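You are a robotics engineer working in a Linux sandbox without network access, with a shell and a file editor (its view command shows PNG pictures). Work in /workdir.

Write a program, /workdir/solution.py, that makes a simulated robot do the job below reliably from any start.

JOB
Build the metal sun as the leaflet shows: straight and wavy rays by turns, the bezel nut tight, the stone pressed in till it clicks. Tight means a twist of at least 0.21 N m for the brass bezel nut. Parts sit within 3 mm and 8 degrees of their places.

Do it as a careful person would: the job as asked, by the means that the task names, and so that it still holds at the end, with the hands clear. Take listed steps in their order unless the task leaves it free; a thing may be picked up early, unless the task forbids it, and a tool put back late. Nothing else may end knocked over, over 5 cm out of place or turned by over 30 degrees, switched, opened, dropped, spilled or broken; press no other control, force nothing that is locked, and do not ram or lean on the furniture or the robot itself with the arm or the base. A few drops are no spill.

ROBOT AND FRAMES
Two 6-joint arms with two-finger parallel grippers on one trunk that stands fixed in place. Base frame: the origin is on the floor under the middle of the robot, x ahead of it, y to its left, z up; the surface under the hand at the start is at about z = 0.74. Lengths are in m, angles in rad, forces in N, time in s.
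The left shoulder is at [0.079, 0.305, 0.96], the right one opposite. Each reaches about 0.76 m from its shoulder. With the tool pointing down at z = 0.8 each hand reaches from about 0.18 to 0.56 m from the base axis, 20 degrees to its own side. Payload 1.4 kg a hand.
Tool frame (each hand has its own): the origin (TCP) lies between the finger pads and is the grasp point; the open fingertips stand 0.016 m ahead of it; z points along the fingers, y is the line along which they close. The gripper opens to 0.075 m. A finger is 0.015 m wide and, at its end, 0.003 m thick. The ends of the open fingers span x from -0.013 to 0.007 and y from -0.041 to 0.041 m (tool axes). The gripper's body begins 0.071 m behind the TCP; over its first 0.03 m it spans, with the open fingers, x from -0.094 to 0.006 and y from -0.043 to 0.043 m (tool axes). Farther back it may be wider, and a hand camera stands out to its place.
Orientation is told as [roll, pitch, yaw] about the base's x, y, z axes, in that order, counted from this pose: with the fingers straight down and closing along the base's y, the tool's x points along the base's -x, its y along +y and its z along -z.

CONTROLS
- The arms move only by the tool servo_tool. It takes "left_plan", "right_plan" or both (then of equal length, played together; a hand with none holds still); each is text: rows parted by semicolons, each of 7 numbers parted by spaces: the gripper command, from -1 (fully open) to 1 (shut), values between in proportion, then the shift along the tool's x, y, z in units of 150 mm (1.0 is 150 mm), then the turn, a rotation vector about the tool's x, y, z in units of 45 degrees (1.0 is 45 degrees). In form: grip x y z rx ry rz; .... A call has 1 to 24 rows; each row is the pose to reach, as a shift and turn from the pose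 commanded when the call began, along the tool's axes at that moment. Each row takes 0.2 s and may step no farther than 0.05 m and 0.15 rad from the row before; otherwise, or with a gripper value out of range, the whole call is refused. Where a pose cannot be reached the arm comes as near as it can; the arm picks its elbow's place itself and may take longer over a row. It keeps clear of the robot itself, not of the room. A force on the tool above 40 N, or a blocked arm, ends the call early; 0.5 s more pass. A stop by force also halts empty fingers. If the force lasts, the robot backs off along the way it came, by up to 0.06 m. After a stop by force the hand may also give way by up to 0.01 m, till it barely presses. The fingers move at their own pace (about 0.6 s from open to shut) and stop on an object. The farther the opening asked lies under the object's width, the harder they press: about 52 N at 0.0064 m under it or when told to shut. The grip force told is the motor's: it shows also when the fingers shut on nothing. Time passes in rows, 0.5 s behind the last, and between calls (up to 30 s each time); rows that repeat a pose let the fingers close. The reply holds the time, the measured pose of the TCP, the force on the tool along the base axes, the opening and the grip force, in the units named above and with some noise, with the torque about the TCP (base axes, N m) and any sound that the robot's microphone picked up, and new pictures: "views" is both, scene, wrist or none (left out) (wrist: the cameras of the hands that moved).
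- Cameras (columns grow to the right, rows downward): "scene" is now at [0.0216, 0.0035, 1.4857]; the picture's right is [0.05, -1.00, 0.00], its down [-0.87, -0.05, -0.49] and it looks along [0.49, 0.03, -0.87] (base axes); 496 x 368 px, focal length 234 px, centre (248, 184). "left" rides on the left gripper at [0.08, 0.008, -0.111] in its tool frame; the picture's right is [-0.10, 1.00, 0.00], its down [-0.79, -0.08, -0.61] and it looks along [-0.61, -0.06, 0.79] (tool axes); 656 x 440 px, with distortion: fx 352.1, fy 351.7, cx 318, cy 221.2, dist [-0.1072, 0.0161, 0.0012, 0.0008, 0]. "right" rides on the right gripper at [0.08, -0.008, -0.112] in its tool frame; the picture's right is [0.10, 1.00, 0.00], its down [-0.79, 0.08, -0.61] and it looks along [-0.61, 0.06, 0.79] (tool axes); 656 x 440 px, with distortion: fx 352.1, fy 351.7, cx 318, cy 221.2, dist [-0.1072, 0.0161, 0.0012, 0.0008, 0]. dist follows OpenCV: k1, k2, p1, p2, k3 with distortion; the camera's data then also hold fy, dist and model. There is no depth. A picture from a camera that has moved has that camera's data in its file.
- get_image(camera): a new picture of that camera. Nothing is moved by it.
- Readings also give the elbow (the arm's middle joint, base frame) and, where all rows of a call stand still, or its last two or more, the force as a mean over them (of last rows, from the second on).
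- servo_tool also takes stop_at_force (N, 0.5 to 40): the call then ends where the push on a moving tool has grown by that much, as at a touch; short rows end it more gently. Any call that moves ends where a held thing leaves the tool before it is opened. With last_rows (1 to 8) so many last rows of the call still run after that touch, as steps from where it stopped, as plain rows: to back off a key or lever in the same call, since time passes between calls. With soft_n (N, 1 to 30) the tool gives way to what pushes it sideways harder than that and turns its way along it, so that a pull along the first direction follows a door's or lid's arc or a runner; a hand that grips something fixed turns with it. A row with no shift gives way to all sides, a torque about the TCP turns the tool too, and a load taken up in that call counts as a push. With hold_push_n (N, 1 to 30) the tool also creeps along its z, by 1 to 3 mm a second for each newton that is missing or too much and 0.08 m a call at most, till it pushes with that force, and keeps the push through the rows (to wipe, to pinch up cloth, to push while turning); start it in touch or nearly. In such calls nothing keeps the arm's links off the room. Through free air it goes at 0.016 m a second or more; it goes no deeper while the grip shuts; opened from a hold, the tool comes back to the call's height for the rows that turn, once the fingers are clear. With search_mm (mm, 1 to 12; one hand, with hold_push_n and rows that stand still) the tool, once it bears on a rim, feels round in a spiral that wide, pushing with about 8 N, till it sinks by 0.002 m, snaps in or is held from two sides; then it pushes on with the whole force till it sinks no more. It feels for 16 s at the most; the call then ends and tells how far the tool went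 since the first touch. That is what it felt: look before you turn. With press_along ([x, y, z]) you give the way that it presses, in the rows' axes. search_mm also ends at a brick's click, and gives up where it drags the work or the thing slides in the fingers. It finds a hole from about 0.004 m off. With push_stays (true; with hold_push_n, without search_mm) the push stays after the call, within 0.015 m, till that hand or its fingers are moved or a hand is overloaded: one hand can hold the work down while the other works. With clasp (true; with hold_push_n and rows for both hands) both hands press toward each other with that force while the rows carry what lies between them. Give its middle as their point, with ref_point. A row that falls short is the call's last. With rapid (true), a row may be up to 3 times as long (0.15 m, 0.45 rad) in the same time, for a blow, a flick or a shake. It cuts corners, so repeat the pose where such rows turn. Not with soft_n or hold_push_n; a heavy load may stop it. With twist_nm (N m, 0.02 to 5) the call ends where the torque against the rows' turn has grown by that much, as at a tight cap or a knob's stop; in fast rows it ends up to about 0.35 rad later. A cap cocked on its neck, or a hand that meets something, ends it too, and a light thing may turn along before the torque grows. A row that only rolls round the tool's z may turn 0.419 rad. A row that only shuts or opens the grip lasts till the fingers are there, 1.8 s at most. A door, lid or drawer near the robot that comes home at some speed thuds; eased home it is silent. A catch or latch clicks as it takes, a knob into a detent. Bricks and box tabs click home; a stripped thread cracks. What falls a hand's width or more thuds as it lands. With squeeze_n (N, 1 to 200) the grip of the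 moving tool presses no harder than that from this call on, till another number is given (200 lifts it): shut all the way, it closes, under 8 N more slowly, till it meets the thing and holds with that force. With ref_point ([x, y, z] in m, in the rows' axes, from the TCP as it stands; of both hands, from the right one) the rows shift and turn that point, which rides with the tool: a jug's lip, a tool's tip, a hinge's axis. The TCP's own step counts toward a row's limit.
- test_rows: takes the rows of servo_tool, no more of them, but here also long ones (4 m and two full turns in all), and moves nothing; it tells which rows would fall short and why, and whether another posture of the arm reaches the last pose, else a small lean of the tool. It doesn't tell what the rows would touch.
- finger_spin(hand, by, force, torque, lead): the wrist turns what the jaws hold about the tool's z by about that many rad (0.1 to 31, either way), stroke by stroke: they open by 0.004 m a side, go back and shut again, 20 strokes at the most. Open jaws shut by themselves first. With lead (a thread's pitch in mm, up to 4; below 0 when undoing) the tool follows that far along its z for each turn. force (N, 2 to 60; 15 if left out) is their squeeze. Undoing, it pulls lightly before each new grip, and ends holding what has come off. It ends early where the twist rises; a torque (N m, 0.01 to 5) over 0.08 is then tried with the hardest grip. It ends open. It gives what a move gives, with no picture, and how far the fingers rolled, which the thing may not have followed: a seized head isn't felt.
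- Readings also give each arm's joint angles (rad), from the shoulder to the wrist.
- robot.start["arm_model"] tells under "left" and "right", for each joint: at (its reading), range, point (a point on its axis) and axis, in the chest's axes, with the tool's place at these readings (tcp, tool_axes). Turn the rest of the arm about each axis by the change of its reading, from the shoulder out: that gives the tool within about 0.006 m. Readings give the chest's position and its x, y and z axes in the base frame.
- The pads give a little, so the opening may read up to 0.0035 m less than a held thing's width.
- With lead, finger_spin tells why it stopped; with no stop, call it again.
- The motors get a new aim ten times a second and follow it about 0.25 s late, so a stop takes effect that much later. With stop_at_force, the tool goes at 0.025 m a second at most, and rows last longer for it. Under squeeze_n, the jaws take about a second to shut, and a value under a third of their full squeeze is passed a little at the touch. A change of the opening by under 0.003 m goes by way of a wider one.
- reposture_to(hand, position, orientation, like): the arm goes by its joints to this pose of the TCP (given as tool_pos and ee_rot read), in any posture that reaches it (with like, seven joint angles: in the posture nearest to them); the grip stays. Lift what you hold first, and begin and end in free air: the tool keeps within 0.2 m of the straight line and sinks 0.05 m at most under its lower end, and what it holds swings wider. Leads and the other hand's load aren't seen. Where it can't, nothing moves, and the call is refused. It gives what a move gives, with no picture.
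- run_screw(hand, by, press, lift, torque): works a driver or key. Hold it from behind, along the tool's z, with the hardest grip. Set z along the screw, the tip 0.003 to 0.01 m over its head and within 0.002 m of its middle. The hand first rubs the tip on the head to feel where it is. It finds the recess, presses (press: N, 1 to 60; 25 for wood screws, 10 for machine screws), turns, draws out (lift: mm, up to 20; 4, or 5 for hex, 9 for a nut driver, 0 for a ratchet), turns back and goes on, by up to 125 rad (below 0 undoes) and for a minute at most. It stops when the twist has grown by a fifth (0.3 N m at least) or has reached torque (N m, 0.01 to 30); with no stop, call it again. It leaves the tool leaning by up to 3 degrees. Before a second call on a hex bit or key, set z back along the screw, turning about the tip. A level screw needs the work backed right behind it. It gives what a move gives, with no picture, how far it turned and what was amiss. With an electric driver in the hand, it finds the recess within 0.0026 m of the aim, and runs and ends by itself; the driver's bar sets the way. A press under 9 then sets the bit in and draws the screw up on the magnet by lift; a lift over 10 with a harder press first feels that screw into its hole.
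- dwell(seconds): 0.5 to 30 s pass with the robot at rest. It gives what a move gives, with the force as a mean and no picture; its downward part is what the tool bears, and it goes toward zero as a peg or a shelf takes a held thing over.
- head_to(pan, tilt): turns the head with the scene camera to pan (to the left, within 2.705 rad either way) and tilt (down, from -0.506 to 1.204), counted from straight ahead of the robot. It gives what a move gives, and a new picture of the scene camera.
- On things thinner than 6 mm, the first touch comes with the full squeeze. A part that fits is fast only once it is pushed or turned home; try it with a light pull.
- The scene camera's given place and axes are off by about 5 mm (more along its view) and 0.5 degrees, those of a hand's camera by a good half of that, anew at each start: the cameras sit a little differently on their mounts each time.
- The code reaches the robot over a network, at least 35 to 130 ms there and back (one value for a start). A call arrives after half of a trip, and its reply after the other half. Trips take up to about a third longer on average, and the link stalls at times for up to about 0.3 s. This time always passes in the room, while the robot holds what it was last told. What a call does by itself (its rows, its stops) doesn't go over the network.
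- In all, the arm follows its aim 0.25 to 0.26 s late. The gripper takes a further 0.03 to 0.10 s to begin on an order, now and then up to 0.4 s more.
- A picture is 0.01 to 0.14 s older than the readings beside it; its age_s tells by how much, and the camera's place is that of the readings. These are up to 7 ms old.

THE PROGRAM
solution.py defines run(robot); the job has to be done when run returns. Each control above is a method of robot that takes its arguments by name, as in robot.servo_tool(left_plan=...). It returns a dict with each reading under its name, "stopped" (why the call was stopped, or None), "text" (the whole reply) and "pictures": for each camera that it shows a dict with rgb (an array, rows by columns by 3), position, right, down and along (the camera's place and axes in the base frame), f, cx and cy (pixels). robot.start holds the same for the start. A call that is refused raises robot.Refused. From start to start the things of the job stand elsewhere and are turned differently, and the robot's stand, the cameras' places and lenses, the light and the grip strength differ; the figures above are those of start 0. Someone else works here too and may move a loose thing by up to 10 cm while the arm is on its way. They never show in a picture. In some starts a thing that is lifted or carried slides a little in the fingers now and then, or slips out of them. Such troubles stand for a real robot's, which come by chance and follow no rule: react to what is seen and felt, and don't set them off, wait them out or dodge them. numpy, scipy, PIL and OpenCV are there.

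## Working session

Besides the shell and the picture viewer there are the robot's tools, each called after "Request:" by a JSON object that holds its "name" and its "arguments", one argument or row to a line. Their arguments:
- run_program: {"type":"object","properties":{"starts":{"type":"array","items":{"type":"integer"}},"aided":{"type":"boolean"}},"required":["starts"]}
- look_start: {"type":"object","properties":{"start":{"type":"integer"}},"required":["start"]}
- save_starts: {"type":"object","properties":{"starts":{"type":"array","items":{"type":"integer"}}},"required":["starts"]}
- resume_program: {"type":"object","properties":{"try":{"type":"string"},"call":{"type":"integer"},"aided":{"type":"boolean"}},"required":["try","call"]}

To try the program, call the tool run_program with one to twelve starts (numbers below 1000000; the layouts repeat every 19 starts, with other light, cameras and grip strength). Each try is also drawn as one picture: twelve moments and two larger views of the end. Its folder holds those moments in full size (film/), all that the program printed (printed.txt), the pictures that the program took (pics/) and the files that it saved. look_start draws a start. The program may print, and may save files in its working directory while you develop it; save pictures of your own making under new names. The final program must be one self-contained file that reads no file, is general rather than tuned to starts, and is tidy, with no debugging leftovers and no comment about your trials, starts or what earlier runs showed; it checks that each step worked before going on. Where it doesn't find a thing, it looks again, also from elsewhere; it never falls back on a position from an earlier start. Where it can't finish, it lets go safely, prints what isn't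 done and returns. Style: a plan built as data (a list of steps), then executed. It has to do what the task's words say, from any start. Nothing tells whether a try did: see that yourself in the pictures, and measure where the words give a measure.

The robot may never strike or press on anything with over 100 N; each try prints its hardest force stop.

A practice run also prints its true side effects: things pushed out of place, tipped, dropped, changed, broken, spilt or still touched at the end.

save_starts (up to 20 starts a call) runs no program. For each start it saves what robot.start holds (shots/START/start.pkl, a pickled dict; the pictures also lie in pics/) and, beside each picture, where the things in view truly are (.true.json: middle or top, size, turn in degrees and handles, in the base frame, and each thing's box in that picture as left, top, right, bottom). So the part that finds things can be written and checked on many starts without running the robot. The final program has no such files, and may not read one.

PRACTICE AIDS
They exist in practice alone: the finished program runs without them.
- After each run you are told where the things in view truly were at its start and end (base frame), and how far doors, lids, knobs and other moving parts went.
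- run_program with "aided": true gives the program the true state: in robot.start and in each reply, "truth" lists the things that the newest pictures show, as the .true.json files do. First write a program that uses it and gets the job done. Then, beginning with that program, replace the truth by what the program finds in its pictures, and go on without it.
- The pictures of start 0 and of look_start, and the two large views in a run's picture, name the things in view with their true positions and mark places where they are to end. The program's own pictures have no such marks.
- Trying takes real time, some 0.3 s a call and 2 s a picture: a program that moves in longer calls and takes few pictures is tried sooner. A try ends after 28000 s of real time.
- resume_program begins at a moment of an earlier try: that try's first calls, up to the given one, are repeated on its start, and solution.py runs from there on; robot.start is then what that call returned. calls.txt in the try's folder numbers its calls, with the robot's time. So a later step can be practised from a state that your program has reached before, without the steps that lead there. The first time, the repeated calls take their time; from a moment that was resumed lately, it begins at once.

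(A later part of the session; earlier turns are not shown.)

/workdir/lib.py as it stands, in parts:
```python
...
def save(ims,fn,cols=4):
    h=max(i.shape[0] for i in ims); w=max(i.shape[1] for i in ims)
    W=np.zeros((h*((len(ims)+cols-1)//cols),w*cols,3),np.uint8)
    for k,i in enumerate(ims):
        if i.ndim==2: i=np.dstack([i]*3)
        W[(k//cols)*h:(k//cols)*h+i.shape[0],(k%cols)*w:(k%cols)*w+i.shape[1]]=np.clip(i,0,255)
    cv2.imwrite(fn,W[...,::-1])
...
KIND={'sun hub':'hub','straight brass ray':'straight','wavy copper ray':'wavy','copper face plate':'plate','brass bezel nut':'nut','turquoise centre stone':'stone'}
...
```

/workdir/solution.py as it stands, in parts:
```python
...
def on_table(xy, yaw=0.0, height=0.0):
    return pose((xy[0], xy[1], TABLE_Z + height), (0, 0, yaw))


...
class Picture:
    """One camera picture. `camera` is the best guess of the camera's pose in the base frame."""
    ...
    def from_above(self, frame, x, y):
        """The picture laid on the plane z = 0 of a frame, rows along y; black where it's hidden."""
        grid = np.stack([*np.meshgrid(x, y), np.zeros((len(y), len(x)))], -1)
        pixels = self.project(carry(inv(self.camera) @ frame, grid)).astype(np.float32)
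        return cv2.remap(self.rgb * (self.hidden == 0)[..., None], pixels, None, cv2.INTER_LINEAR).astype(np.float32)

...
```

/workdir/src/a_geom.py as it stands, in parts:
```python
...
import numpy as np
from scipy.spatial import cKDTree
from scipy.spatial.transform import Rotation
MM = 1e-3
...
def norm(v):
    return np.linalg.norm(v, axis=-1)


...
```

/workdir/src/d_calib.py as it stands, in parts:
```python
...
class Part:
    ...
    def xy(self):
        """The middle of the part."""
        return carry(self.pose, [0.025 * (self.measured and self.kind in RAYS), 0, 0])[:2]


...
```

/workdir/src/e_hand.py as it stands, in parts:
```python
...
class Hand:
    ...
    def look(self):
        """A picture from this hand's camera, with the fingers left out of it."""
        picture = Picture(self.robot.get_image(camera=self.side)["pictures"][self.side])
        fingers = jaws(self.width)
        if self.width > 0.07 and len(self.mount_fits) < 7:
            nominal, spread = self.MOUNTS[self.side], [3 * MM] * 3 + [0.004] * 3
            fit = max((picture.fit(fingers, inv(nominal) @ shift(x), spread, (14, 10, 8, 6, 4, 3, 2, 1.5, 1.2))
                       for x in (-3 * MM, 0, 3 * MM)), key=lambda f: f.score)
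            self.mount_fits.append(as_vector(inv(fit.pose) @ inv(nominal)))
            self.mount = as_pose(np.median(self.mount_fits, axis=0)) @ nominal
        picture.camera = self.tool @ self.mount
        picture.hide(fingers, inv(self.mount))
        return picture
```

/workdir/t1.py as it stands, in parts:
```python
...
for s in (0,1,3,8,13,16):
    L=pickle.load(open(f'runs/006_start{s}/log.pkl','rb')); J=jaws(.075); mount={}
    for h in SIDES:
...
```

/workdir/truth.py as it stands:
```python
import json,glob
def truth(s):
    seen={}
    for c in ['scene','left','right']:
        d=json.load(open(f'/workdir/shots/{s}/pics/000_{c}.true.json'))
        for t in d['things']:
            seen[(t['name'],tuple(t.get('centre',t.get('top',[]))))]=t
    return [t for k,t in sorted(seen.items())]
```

```bash
cd /workdir; cat $(ls -d runs/* | tail -1)/dbg.txt
```

```text
# pic 3
measure hub [364.7 -13.6 739.9   0.1  -0.   14.2] 0.98 1
# pic 5
measure hub [364.5 -15.2 740.1   0.1  -0.   14.1] 0.96 0
# pic 7
measure hub [364.2 -16.9 739.6   0.   -0.   13.3] 0.96 1
# pic 9
measure hub [363.7 -16.1 739.8  -0.   -0.1  13.9] 0.94 1
# pic 11
measure wavy [ 343.3 -160.7  739.6   -0.     0.1   28.9] 0.89 0
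# pic 13
measure wavy [ 344.7 -158.7  739.8   -0.1    0.1   28.8] 0.87 3
descend [ 1.8 -0.5  1.6  0.2  0.2  0.2] [ 4. 13.  6. 10.  7.  5.]
descend [ 0.2  0.5 -0.3 -0.2  0.1 -0. ] [ 5. 13.  7. 12. 10.  6.]
w 0.0191 [0.5, 0.0, 3.1]
lift [-0.3 -0.1  2.1  0.1  0.1  0.2]
# pic 18
in hand [-1.3  0.8 -1.  -0.   1.  -1.8] 0.96 399
descend [ 1.1 -1.7  4.   0.   0.4  0. ] [ 7.  8.  3. 10. 11.  8.]
descend [ 1.4  0.1  3.   0.3  0.1 -0.2] [ 5.  8. -4.  4.  8.  9.]
# pic 22
in hand [-0.2  0.   0.3  0.2  0.4 -0. ] 0.93 356
hub [ 3.2  2.5 -0.3  0.3 -0.4 -0.3] 0.94 1343 ERR [-4.4 -2.3 13.4 -0.4  0.9  0.5]
descend [-1.7  0.8 -4.6 -0.3 -0.2  0.1] [ 5. 11.  3. 10. 11.  9.]
descend [-1.6  0.2 -1.7  0.1 -0.4 -0. ] [ 5. 12.  6. 10.  8.  9.]
descend [-0.3  1.3 -1.5 -0.3 -0.  -0. ] [ 4. 14.  8. 12. 11.  9.]
descend [ 0.9  0.6 -1.7 -0.   0.2  0.2] [ 4. 15.  9. 17. 12.  6.]
# pic 27
in hand [ 0.2 -0.  -0.3  0.3 -0.1  0.1] 0.96 388
hub [-0.1 -0.5 -0.5 -0.  -0.  -0.1] 0.95 1350 ERR [-0.4  1.2 10.   0.3  0.1 -0. ]
descend [ 1.4  0.1 -1.6 -0.   0.3 -0.2] [ 3. 17.  9. 22. 14.  8.]
descend [-0.7 -0.6 -1.8  0.  -0.1  0.1] [ 4. 20.  9. 24. 13.  7.]
descend [-2.5 -0.3 -2.  -0.  -0.5  0. ] [ 5. 22. 11. 22. 11.  8.]
descend [ 3.  -0.4 -1.3  0.2  0.8  0. ] [ 5. 22. 14. 34. 13.  8.]
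# pic 32
in hand [-0.2 -0.   0.2 -0.   0.2 -0.1] 0.92 348
hub [-0.   0.4 -1.1  0.   0.   0.1] 0.93 1342 ERR [-3.  -1.  10.8 -0.2  0.9 -0.1]
sunk 0.5958823653662293 [-1.9, -1.7, 9.5] None
# pic 36
AFTER [ 0.5 -0.4  3.5  0.  -0.  -0. ] 0.93 [-0.  -0.5  1.1  0.6 -1.1  0.1] 0.44
# pic 38
measure straight [459.8  11.3 739.7   0.1  -0.1 -88.6] 0.7 0
# pic 40
descend [ -1.3  -0.2 -16.5   0.6   0.3  -0.1] [ 2. 38. 28. 40.  6.  6.]
descend [ -2.9  -2.7 -15.7   1.   -0.8   0.1] [ 1. 40. 30. 40.  6.  5.]
descend [ -2.4  -2.3 -15.6   0.8  -0.6   0.2] [ 1. 40. 37. 40.  6.  2.]
descend [ -0.9  -0.2 -14.5   0.1  -0.4  -0.1] [ 1. 40. 40. 40.  9.  4.]
w 0.0 [-0.7, -1.2, 5.8]
lift [-0.1 -0.6  0.   0.2  0.2 -0.1]
# pic 47
in hand [ 3.3  3.7 -0.2 -0.1  0.2 -8.3] 0.27 56
descend [ 8.6  9.1 15.9 -1.6  1.   0.2] [ 5. 22. 15. 20. 12.  5.]
descend [ 1.7  2.   4.4 -0.4  0.4 -0.5] [ 4. 16. 10. 16. 11. 10.]
descend [0.4 0.8 1.2 0.1 0.2 0.2] [ 3. 16.  8. 12.  9.  7.]
# pic 52
in hand [ 0.1 -1.8  0.   0.   0.   7.8] 0.2 10
hub [-1.9 -2.  -1.5  0.1  0.1 -0. ] 0.35 102 ERR [-1.6 -1.2 16.3  0.2 -0.2  7.7]
descend [-0.6  0.1  0.1 -0.3 -0.  -0. ] [ 4. 13. 12. 17. 12.  8.]
# pic 54
in hand [-0.1 -0.5  0.  -0.2 -0.   5.8] 0.2 13
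hub [-2.1 -1.7 -2.  -0.   0.2 -0.3] 0.9 319 ERR [-2.8  0.9  9.9 -0.4  0.1  6.1]
descend [ 0.1 -0.2  0.2  0.2 -0.2  0.3] [ 4. 14.  9. 12. 12.  5.]
# pic 56
in hand [ 0.2 -1.   0.  -0.5 -0.1  5.5] 0.25 20
hub [-0.4 -0.  -0.7 -0.   0.1 -0. ] 0.87 279 ERR [ 0.4 -0.3  8.5 -0.3  0.1  5.3]
sunk 7.0997470156479725 [-0.8, -0.2, 6.3] None
# pic 60
AFTER [-0.7  1.6  2.  -0.   0.2  0.1] 0.92 [ 0.   0.2 -0.   0.2 -0.1 -0.8] 0.17
# pic 62
measure wavy [ 439.4 -246.   740.1    0.     0.   -82.7] 0.97 0
# pic 64
measure wavy [ 439.2 -245.5  739.9   -0.1   -0.   -82.8] 0.92 0
descend [-0.1 -1.2  1.4  0.2  0.1 -0.1] [ 5. 13.  7. 11. 13.  6.]
w 0.0195 [0.0, -0.7, 1.6]
lift [-0.5  0.5  2.   0.  -0.   0.2]
# pic 68
in hand [-2.3 -2.9 -1.  -0.4  0.   2.6] 0.93 391
descend [-0.1 -0.5  0.9  0.3 -0.3 -0.1] [ 4. 10.  9. 14.  9.  6.]
# pic 71
in hand [-0.1  0.1  0.3  0.6 -0.1  0.2] 0.9 408
hub [ 0.7  1.5 -0.6 -0.   0.1  0.3] 0.98 907 ERR [ 1.5 -2.  15.9  0.4 -0.4 -0.1]
descend [-0.6 -1.3  1.   0.2 -0.2  0.2] [ 4. 11.  5. 12.  7.  4.]
descend [-0.7  0.5 -0.5 -0.  -0.2 -0.2] [ 4. 11.  8. 14.  5.  7.]
descend [ 0.5 -0.   0.4  0.1  0.2 -0. ] [ 4.  9.  9. 15.  8.  8.]
# pic 75
in hand [ 0.2 -0.  -0.3 -0.  -0.1  0. ] 0.89 405
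hub [-1.  -0.1 -0.5  0.   0.1  0.1] 0.95 935 ERR [0.1 0.8 7.9 0.  0.1 0. ]
descend [ 0.3 -1.4  0.   0.3  0.1  0.1] [ 4.  9.  8. 18.  9.  7.]
descend [ 0.2  1.1  0.  -0.3  0.  -0.1] [ 4. 10.  8. 14.  9.  8.]
descend [-0.5 -0.5  0.1  0.1 -0.1 -0. ] [ 4. 10.  7. 15.  9.  8.]
descend [ 0.2  0.5  0.3 -0.1  0.2 -0. ] [ 5.  9.  6. 12. 11.  9.]
# pic 80
in hand [-0.   0.   0.1  0.2  0.2  0. ] 0.85 374
hub [ 0.3  0.2  0.  -0.  -0.   0. ] 0.94 920 ERR [0.1 0.2 7.7 0.4 0.4 0. ]
sunk 7.539051521403883 [-1.7, -1.5, 5.1] None
# pic 84
AFTER [-0.6 -0.4  1.9 -0.1  0.1 -0.1] 0.98 [ 0.4 -0.4 -1.6  0.2 -0.5 -2.3] 0.89
# pic 86
measure straight [ 372.1 -218.7  741.     0.1   -0.   -91.2] 0.97 0
# pic 88
measure straight [ 371.8 -216.   740.9   -0.    -0.   -91.1] 0.97 3
descend [-0.1  1.  -0.3  0.   0.2  0.1] [ 7.  8.  9. 14. 13.  9.]
w 0.0175 [-1.2, -0.6, 2.3]
lift [ 1.  -0.1  1.   0.3 -0.  -0.1]
# pic 92
in hand [-0.4  0.9 -1.2  0.7  0.3 -0.1] 0.83 300
descend [-1.   0.3 -1.2  0.3  0.2  0. ] [ 3. 11.  7. 13.  9.  6.]
# pic 97
in hand [-0.3 -0.   0.4 -0.2  0.2  0. ] 0.87 309
hub [ 0.9  1.7 -1.1  0.1  0.1  0. ] 0.95 1284 ERR [-0.3  1.7 18.6 -0.6  0.5 -0. ]
descend [-1.4  0.1 -0.1 -0.  -0.3 -0.2] [ 2. 12.  7. 12. 12.  7.]
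descend [ 0.3  0.5  0.4 -0.3  0.1 -0. ] [ 3. 10.  9. 16. 13.  7.]
# pic 100
in hand [ 0.1 -0.  -0.2 -0.4 -0.3 -0.1] 0.91 320
hub [ 0.4 -1.  -0.2  0.   0.  -0.1] 0.93 1359 ERR [ 1.1  0.7  7.6 -0.2 -0.2  0. ]
descend [ 0.7 -0.1 -0.4  0.  -0.  -0. ] [ 4. 11.  7. 15. 14.  9.]
descend [ 1.   0.   0.8 -0.   0.1  0.3] [ 5. 10.  7. 15. 12.  7.]
descend [ 0.  -1.1  0.4  0.2  0.1 -0.1] [ 5.  9.  8. 13. 10.  8.]
descend [ 0.7  1.1  1.2 -0.2 -0.1  0.1] [ 6.  9.  5. 11. 12.  8.]
# pic 105
in hand [ 0.  -0.  -0.   0.1 -0.   0. ] 0.9 319
hub [-0.5 -0.4 -0.2 -0.1  0.  -0. ] 0.92 1384 ERR [-0.   0.7  7.   0.3 -0.2 -0. ]
sunk 7.037002200817821 [-0.7, 0.7, 2.4] None
# pic 109
AFTER [0.3 0.8 1.6 0.1 0.  0.2] 0.98 [ 0.7  0.1 -0.4  0.1  0.2 -0.2] 0.9
# pic 111
measure wavy [ 281.9 -215.3  741.     0.1    0.   -67.2] 0.94 0
# pic 113
measure wavy [ 281.9 -214.7  740.5   -0.    -0.   -67.2] 0.96 1
descend [-0.  -0.6  0.1  0.  -0.1  0.1] [ 6.  8.  6. 10. 13.  8.]
w 0.0195 [0.5, -0.3, 2.9]
lift [ 0.2  0.3  0.8 -0.1 -0.3 -0.1]
# pic 117
in hand [ 1.2 -0.  -0.9  0.1 -0.9  3. ] 0.93 431
descend [-0.9  0.2 -1.4 -0.2 -0.2 -0.2] [ 7. 11.  6. 11. 13. 11.]
# pic 120
in hand [ 0.   0.1 -0.   0.7 -0.2 -0. ] 0.93 456
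hub [-1.1 -2.  -1.3  0.   0.1 -0.1] 0.9 88 ERR [-1.7 -2.1 18.6  0.6  0.1  0.3]
descend [ 0.5 -0.6  0.9  0.5  0.1  0.2] [ 6.  7.  9. 15.  9.  7.]
descend [ 1.  -0.5  1.8  0.2  0.  -0.1] [ 4.  5.  6. 12.  7.  8.]
descend [-1.5  1.4 -1.8 -0.4 -0.4 -0. ] [ 4. 10.  5.  9.  8.  8.]
descend [-0.5  0.2  0.1 -0.   0.1  0. ] [ 5.  8.  8. 10.  9.  8.]
# pic 125
in hand [ 0.1  0.  -0.   0.2 -0.3  0.1] 0.93 433
hub [-0.4 -0.3 -0.4 -0.  -0.   0.2] 0.89 92 ERR [-0.4 -0.6  8.2  0.1 -0.5 -0.1]
descend [-0.5 -0.  -0.5 -0.  -0.3  0. ] [ 5. 11.  6.  8.  8.  8.]
# pic 127
in hand [ 0.  -0.1 -0.1 -0.  -0.2  0.1] 0.94 440
hub [0.7 0.4 0.1 0.  0.  0.1] 0.9 88 ERR [ 0.4  0.4  8.5 -0.   0.2 -0. ]
sunk 8.667413832101456 [0.3, -0.8, 2.6] None
# pic 131
AFTER [ 0.6  0.2  0.5 -0.1 -0.  -0.5] 0.87 [0.3 0.3 0.3 0.4 0.3 2.1] 0.95
```

```bash
cd /workdir; cat > pv.py <<'E'
import sys
from lib import *
run=sys.argv[1]; run=sorted(glob.glob(f'runs/{run}*'))[-1]; L=pickle.load(open(run+'/log.pkl','rb')); sc=float(sys.argv[2]); cols=int(sys.argv[3])
ims=[]
for i in sys.argv[4:]:
    im=cv2.resize(list(L[int(i)][2]['pictures'].values())[0]['rgb'],None,fx=sc,fy=sc,interpolation=cv2.INTER_AREA if sc<1 else cv2.INTER_CUBIC); cv2.putText(im,i,(3,14),0,.5,(255,255,0),1); ims.append(im)
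save(ims,'v/a.png',cols)
E
python pv.py 008 0.75 3 80 84 105 109 127 131
```

```text
(no output)
```

View /workdir/v/a.png

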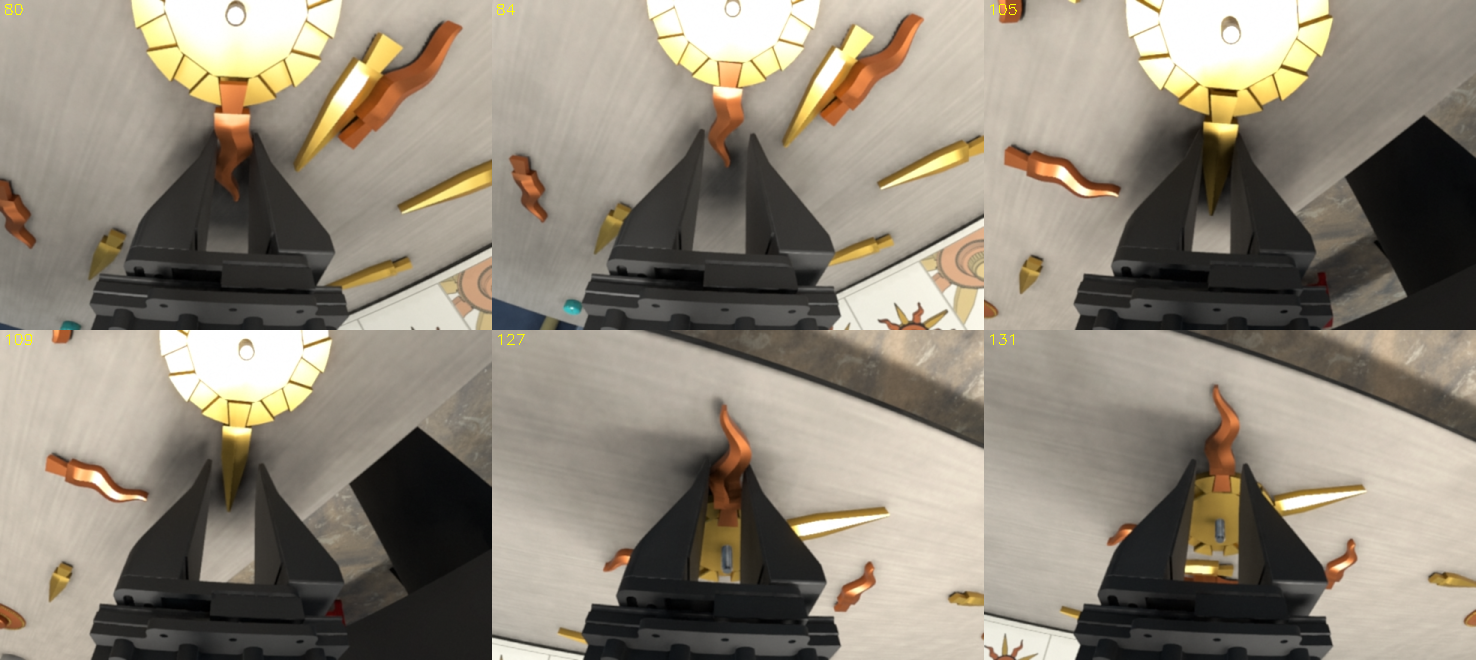

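```bash
cd /workdir
stat -c '%y %n' runs/006*/log.pkl runs/006*/dbg.txt runs/008*/log.pkl solution.py | cut -c12-19,36-; cat > t1.py <<'E'
from lib import *
ims=[]
for s in (0,1,3,8,13,16):
    L=pickle.load(open(f'runs/006_start{s}/log.pkl','rb'))
    r=[r for n,k,r in L if n.endswith(':scene')][0]; p=Picture(r['pictures']['scene'])
    im=p.from_above(on_table((0,0)),np.arange(.15,.95,.003),np.arange(-.7,.7,.003))
    ims.append(im.transpose(1,0,2)[::-1,::-1])
save(ims,'v/a.png',3)
E
python t1.py
```

```text
06:34:04 runs/006_start0/log.pkl
06:34:26 runs/006_start1/log.pkl
06:34:05 runs/006_start13/log.pkl
06:34:23 runs/006_start16/log.pkl
06:34:02 runs/006_start3/log.pkl
06:34:07 runs/006_start8/log.pkl
06:34:03 runs/006_start0/dbg.txt
06:34:26 runs/006_start1/dbg.txt
06:34:05 runs/006_start13/dbg.txt
06:34:23 runs/006_start16/dbg.txt
06:34:02 runs/006_start3/dbg.txt
06:34:07 runs/006_start8/dbg.txt
06:51:45 runs/008_start0/log.pkl
06:48:39 solution.py
```

View /workdir/v/a.png

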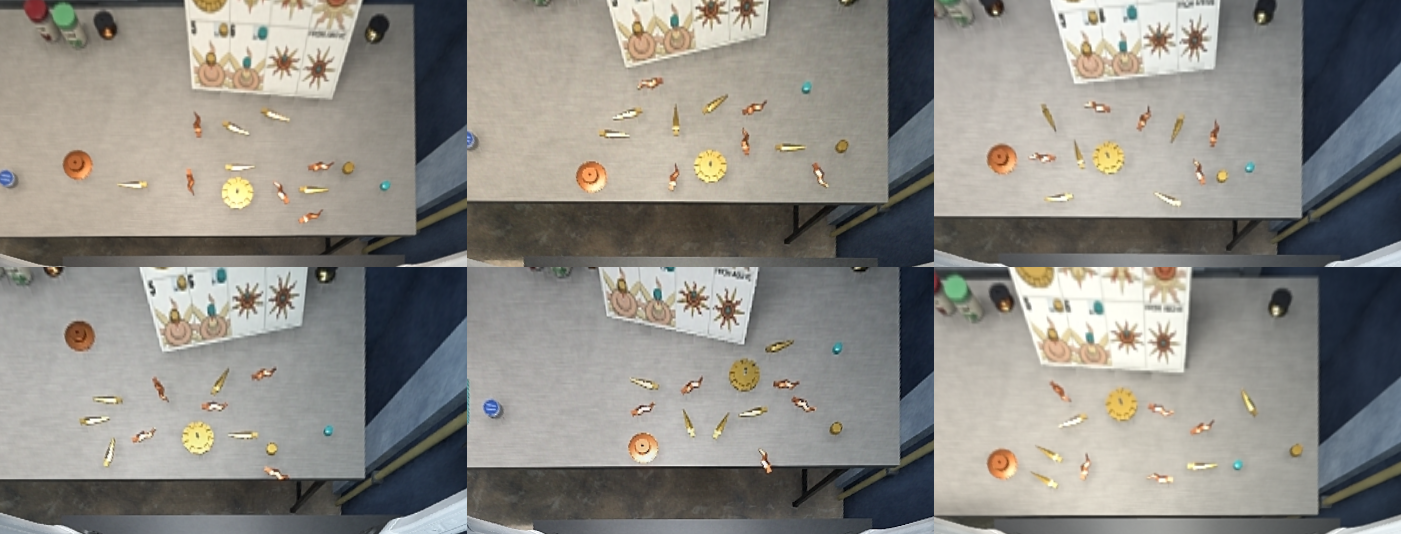

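```bash
cd /workdir; sed -i 's/^from scipy.spatial import cKDTree/from scipy import ndimage\nfrom scipy.spatial import cKDTree/' src/a_geom.py
cat > src/g_table.py <<'E'


# ---------------------------------------------------------------- the table as the head camera sees it

@dataclass
class Spot:
    xy: np.ndarray
    kinds: list       # what it may be, the likeliest first
    size: float       # how far it spreads from xy


class TableView:
    """The table's near and right edges, what stands on it, and the coloured spots that may be parts."""
    CELL = 3 * MM
    X, Y = np.arange(0.12, 0.95, CELL), np.arange(-0.75, 0.75, CELL)
    LOOKS = {"hub": (82, 0.3, 1), "plate": (80, 0.65, 1), "nut": (31, 0.3, 1),
             "straight": (35, 0.3, 4), "wavy": (35, 0.65, 3)}   # root of the area (mm), redness, slenderness

    def __init__(self, picture, offset):
        image = picture.from_above(on_table(-offset), self.X, self.Y)
        soft = cv2.GaussianBlur(image, (0, 0), 1)
        slope = np.hypot(*np.gradient(soft, axis=(0, 1))).max(2)
        plain = (slope < 3) & (soft.min(2) > 80) & (np.ptp(soft, axis=2) < 0.25 * soft.max(2))
        labels, _ = ndimage.label(ndimage.binary_opening(plain, iterations=2))
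        table = labels == 1 + np.bincount(labels.ravel())[1:].argmax()
        rows, cols = table[table.sum(1) > 50], table[:, table.sum(0) > 50]
        self.near = self.X[int(np.percentile(rows.argmax(1), 20))] - 2 * self.CELL
        self.right = self.Y[int(np.percentile(cols.argmax(0), 20))] - 2 * self.CELL
        top = (self.X > self.near + 0.012) & (self.Y[:, None] > self.right + 0.012)

        disc = cv2.getStructuringElement(cv2.MORPH_ELLIPSE, (19, 19))
        labels, count = ndimage.label(cv2.morphologyEx((top & ~table).astype(np.uint8), cv2.MORPH_OPEN, disc))
        standing = np.isin(labels, np.setdiff1d(labels[:, -1], 0))
        self.leeway = ndimage.distance_transform_edt(~standing) * self.CELL

        weight = cv2.GaussianBlur(table.astype(np.float32), (0, 0), 15)[..., None] + 1e-6
        ratio = soft / (cv2.GaussianBlur(soft * table[..., None], (0, 0), 15) / weight + 1)
        red, green, blue = ratio.transpose(2, 0, 1)
        warmth = (red - blue) / (ratio.sum(2) + 0.1)
        searched = top & (self.leeway > 0.012) & (self.X < 0.8)
        metal = searched & ((warmth > 0.06) | (ratio.mean(2) > 1.15))
        teal = searched & (warmth < -0.1) & (green > 0.85 * blue)
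        self.spots = []
        for mask in metal, teal:
            labels, count = ndimage.label(mask, np.ones((3, 3)))
            for k in (labels == i + 1 for i in range(count)):
                points = np.c_[self.X[k.nonzero()[1]], self.Y[k.nonzero()[0]]]
                if len(points) >= 20 and (mask is metal or len(points) < 300):
                    redness = (red - green)[k].sum() / max((red - blue)[k].sum(), 1e-3)
                    kinds = self.guess(points, redness) if mask is metal else ["stone"]
                    self.spots.append(Spot(points.mean(0), kinds, norm(points - points.mean(0)).max()))
        clutter = ndimage.binary_erosion(top & ~table, iterations=2) & (warmth < -0.1) & ~teal | standing
        self.room = ndimage.distance_transform_edt(top & ~clutter) * self.CELL

    def guess(self, points, redness):
        short, long = np.linalg.eigvalsh(np.cov(points.T))
        extent, slender = np.sqrt(len(points)) * self.CELL / MM, np.sqrt(long / (short + 1e-9))
        unlike = {kind: (np.log(extent / a) / 0.2) ** 2 + ((redness - b) / 0.15) ** 2 + (np.log(slender / c) / 0.35) ** 2
                  for kind, (a, b, c) in self.LOOKS.items()}
        return sorted(unlike, key=unlike.get)

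    def at(self, chart, xy):
        """The values of a chart (`room`: to edges and clutter; `leeway`: to the leaflet) at places."""
        i, j = (np.clip(np.round((np.asarray(xy)[..., k] - axis[0]) / self.CELL).astype(int), 0, len(axis) - 1)
                for k, axis in enumerate((self.X, self.Y)))
        return chart[j, i]
E
cat > t1.py <<'E'
from lib import *
from truth import truth
ims=[]
def test(s,c):
    p=Picture(c); t0=time.time(); V=TableView(p,np.zeros(2)); T=[t for t in truth(s) if t['name'] in KIND]
    bad=[];ds=[]
    for sp in V.spots:
        d=[norm(sp.xy-t['centre'][:2]) for t in T]; i=np.argmin(d)
        if d[i]>.03 or KIND[T[i]['name']]!=sp.kinds[0]: bad.append((sp.kinds[0],KIND[T[i]['name']],int(d[i]*1e3),int(sp.size*1e3)))
        else: ds.append(d[i])
    print(s,'edge %.3f %.3f'%(V.near,V.right),len(V.spots),len(T),bad,'max %.0f'%(max(ds)*1e3),round(time.time()-t0,2))
    im=p.from_above(on_table((0,0)),V.X,V.Y); im[(V.leeway==0)]*=[1,.3,.3]; im[(V.room==0)&(V.leeway>0)]*=[.3,.3,1]
    for sp in V.spots: cv2.circle(im,(int((sp.xy[0]-V.X[0])/V.CELL),int((sp.xy[1]-V.Y[0])/V.CELL)),int(sp.size/V.CELL),(0,255,0))
    ims.append(cv2.resize(im.transpose(1,0,2)[::-1,::-1],None,fx=.6,fy=.6,interpolation=cv2.INTER_AREA)); return V
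VV={}
for s in range(19):
    if s in (0,1,3,8,13,16):
        L=pickle.load(open(f'runs/006_start{s}/log.pkl','rb')); c=[r for n,k,r in L if n.endswith(':scene')][0]['pictures']['scene']
    else: c=pickle.load(open(f'shots/{s}/start.pkl','rb'))['pictures']['scene']
    test(s,c)
save(ims,'v/a.png',5)
E
python t1.py
```

```text
0 edge 0.243 -0.543 15 14 [('nut', 'wavy', 4, 10)] max 28 0.09
1 edge 0.345 -0.561 16 14 [('nut', 'wavy', 30, 12), ('nut', 'straight', 39, 15)] max 17 0.1
2 edge 0.240 -0.477 7 14 [('wavy', 'wavy', 36, 15)] max 29 0.09
3 edge 0.300 -0.402 17 14 [('nut', 'wavy', 8, 11), ('nut', 'straight', 36, 9), ('nut', 'wavy', 32, 15), ('nut', 'wavy', 6, 11)] max 30 0.09
4 edge 0.252 -0.591 12 14 [('nut', 'wavy', 25, 13), ('nut', 'straight', 25, 8), ('nut', 'straight', 36, 10), ('nut', 'straight', 36, 9)] max 21 0.12
5 edge 0.303 -0.435 8 14 [('nut', 'straight', 39, 11), ('nut', 'straight', 18, 12), ('nut', 'straight', 20, 16)] max 22 0.12
6 edge 0.252 -0.486 9 14 [('nut', 'wavy', 40, 10)] max 18 0.1
7 edge 0.366 -0.450 11 14 [('nut', 'straight', 43, 13), ('nut', 'straight', 41, 13), ('nut', 'straight', 51, 16)] max 24 0.08
8 edge 0.318 -0.393 16 14 [('wavy', 'wavy', 34, 26), ('nut', 'wavy', 31, 14), ('nut', 'straight', 45, 9), ('nut', 'straight', 40, 14)] max 25 0.09
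9 edge 0.306 -0.549 12 14 [('wavy', 'wavy', 32, 12)] max 25 0.08
10 edge 0.306 -0.504 14 14 [] max 18 0.08
11 edge 0.201 -0.543 12 14 [] max 18 0.08
12 edge 0.303 -0.390 7 14 [('nut', 'wavy', 36, 13), ('straight', 'straight', 33, 20)] max 29 0.08
13 edge 0.354 -0.597 15 13 [('nut', 'wavy', 15, 14), ('nut', 'wavy', 31, 9), ('nut', 'straight', 18, 15), ('nut', 'wavy', 19, 23), ('stone', 'straight', 175, 17)] max 28 0.13
14 edge 0.357 -0.135 7 14 [('wavy', 'wavy', 32, 21)] max 17 0.08
15 edge 0.252 -0.534 12 14 [('straight', 'straight', 30, 24), ('wavy', 'wavy', 31, 11), ('nut', 'straight', 37, 25)] max 23 0.09
16 edge 0.207 -0.450 18 14 [('nut', 'wavy', 10, 16), ('nut', 'wavy', 36, 14), ('nut', 'wavy', 8, 12), ('nut', 'wavy', 25, 8), ('nut', 'straight', 34, 12), ('nut', 'straight', 27, 9)] max 17 0.09
17 edge 0.300 -0.396 8 14 [('nut', 'straight', 27, 13)] max 22 0.08
18 edge 0.252 -0.531 8 14 [('nut', 'wavy', 11, 20)] max 22 0.08
```

View /workdir/v/a.png

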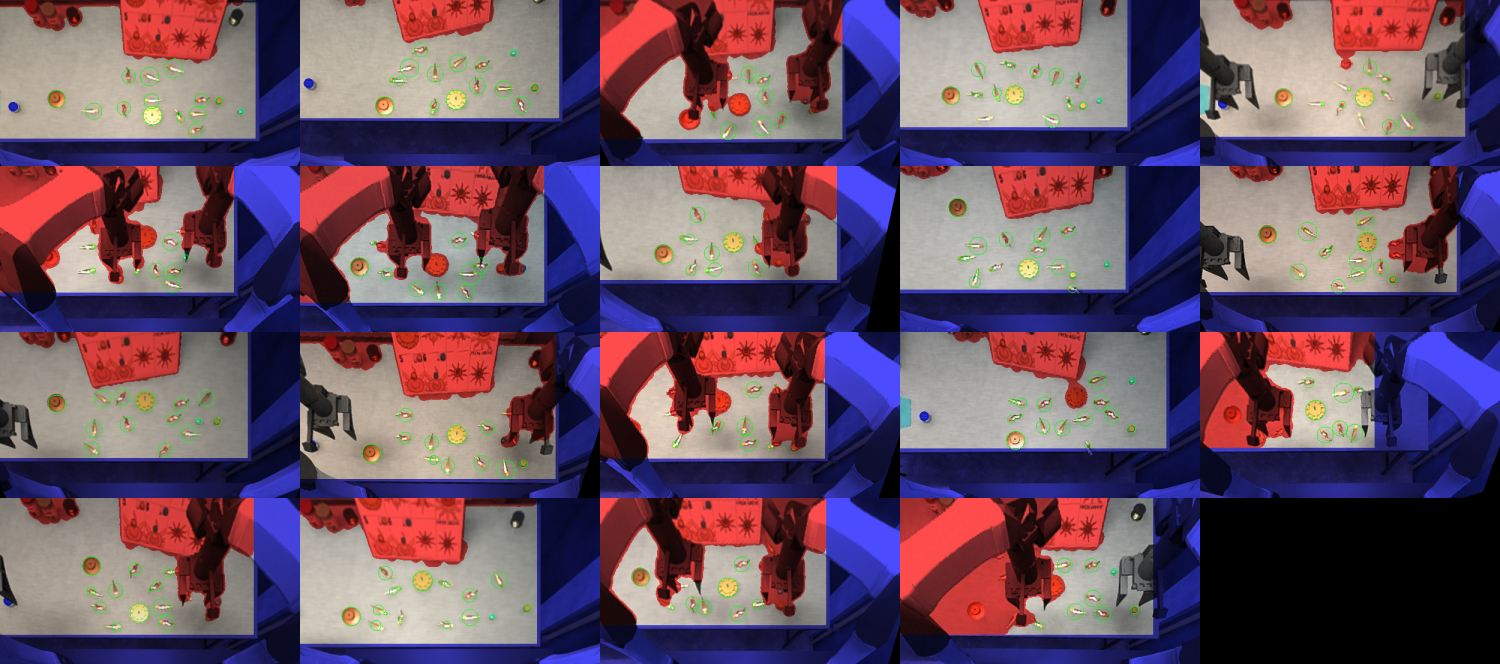

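```bash
cd /workdir; python - <<'E'
s=open('src/g_table.py').read()
a=s.index('        disc = cv2.getStruct'); b=s.index('    def guess(')
s=s[:a]+'''        leaflet = self.find_leaflet(table)
        self.leeway = ndimage.distance_transform_edt(~leaflet) * self.CELL

        weight = cv2.GaussianBlur(table.astype(np.float32), (0, 0), 12)[..., None] + 1e-6
        ratio = soft / (cv2.GaussianBlur(soft * table[..., None], (0, 0), 12) / weight + 1)
        stuff = top & ~table & (self.leeway > 0.01) & (np.abs(ratio - 1).max(2) > 0.12)
        labels, count = ndimage.label(ndimage.binary_fill_holes(ndimage.binary_closing(stuff)), np.ones((3, 3)))
        self.spots, clutter = [], leaflet
        for blob in (labels == i + 1 for i in range(count)):
            points = np.c_[self.X[blob.nonzero()[1]], self.Y[blob.nonzero()[0]]]
            if len(points) >= 25:
                kinds, middle = self.guess(points, *ratio[blob].mean(0)), points.mean(0)
                if kinds and middle[0] < 0.8:
                    self.spots.append(Spot(middle, kinds, norm(points - middle).max()))
                else:
                    clutter = clutter | blob
        self.room = ndimage.distance_transform_edt(top & ~clutter) * self.CELL

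    def find_leaflet(self, table):
        """What lies behind the longest straight line at which the table's surface ends early."""
        front = self.X[::-1][table[:, ::-1].argmax(1)]
        rows = np.flatnonzero(table.any(1) & (front < 0.82) & (front > 0.5))
        best, area = [], np.zeros_like(table)
        for slant in np.arange(-0.5, 0.5, 0.02) if len(rows) else []:
            depth = front[rows] - slant * self.Y[rows]
            agree = np.abs(depth - depth[:, None]) < 0.005
            line = agree.sum(1).argmax()
            if agree[line].sum() > max(len(best), 40):
                best = self.Y[rows[agree[line]]]
                beside = np.abs(self.Y - (best[0] + best[-1]) / 2) < max((best[-1] - best[0]) / 2 + 0.01, 0.22)
                area = beside[:, None] & (self.X > depth[line] + slant * self.Y[:, None] + 2 * self.CELL)
        return area

'''+s[b:]
s=s.replace('''    def guess(self, points, redness):
        short''','''    def guess(self, points, red, green, blue):
        """The kinds of part that a blob of this shape and colour (against the table's) may be."""
        warmth = (red - blue) / (red + green + blue)
        if warmth < 0.015:
            return ["stone"] if warmth < -0.06 and green > 0.88 * blue and len(points) < 200 else []
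        redness = (red - green) / (red - blue)
        short''')
s=s.replace("np.arange(0.12, 0.95, CELL)","np.arange(0.12, 0.88, CELL)")
s=s.replace('''"hub": (82, 0.3, 1), "plate": (80, 0.65, 1), "nut": (31, 0.3, 1),
             "straight": (35, 0.3, 4), "wavy": (35, 0.65, 3)}''','''"hub": (90, 0.3, 1), "plate": (88, 0.65, 1), "nut": (36, 0.3, 1),
             "straight": (41, 0.3, 3.3), "wavy": (41, 0.65, 2.6)}''')
open('src/g_table.py','w').write(s)
s=open('t1.py').read()
s=s.replace("    test(s,c)","    VV[s]=test(s,c)").replace("save(ims,'v/a.png',5)","save([ims[i] for i in (0,1,3,8,13,16,4,10)],'v/a.png',4)")
open('t1.py','w').write(s)
E
python t1.py | grep -E '^(0|1|3|8|13|16|4|10|11) '
```

```text
0 edge 0.243 -0.543 14 14 [] max 18 0.13
1 edge 0.345 -0.561 14 14 [] max 17 0.13
3 edge 0.300 -0.402 14 14 [] max 16 0.09
4 edge 0.252 -0.591 12 14 [] max 23 0.09
8 edge 0.318 -0.393 14 14 [('wavy', 'wavy', 32, 29)] max 21 0.08
10 edge 0.306 -0.504 14 14 [] max 15 0.09
11 edge 0.201 -0.543 11 14 [] max 10 0.09
13 edge 0.354 -0.597 14 13 [('stone', 'straight', 174, 22)] max 19 0.12
16 edge 0.207 -0.450 14 14 [] max 20 0.13
```

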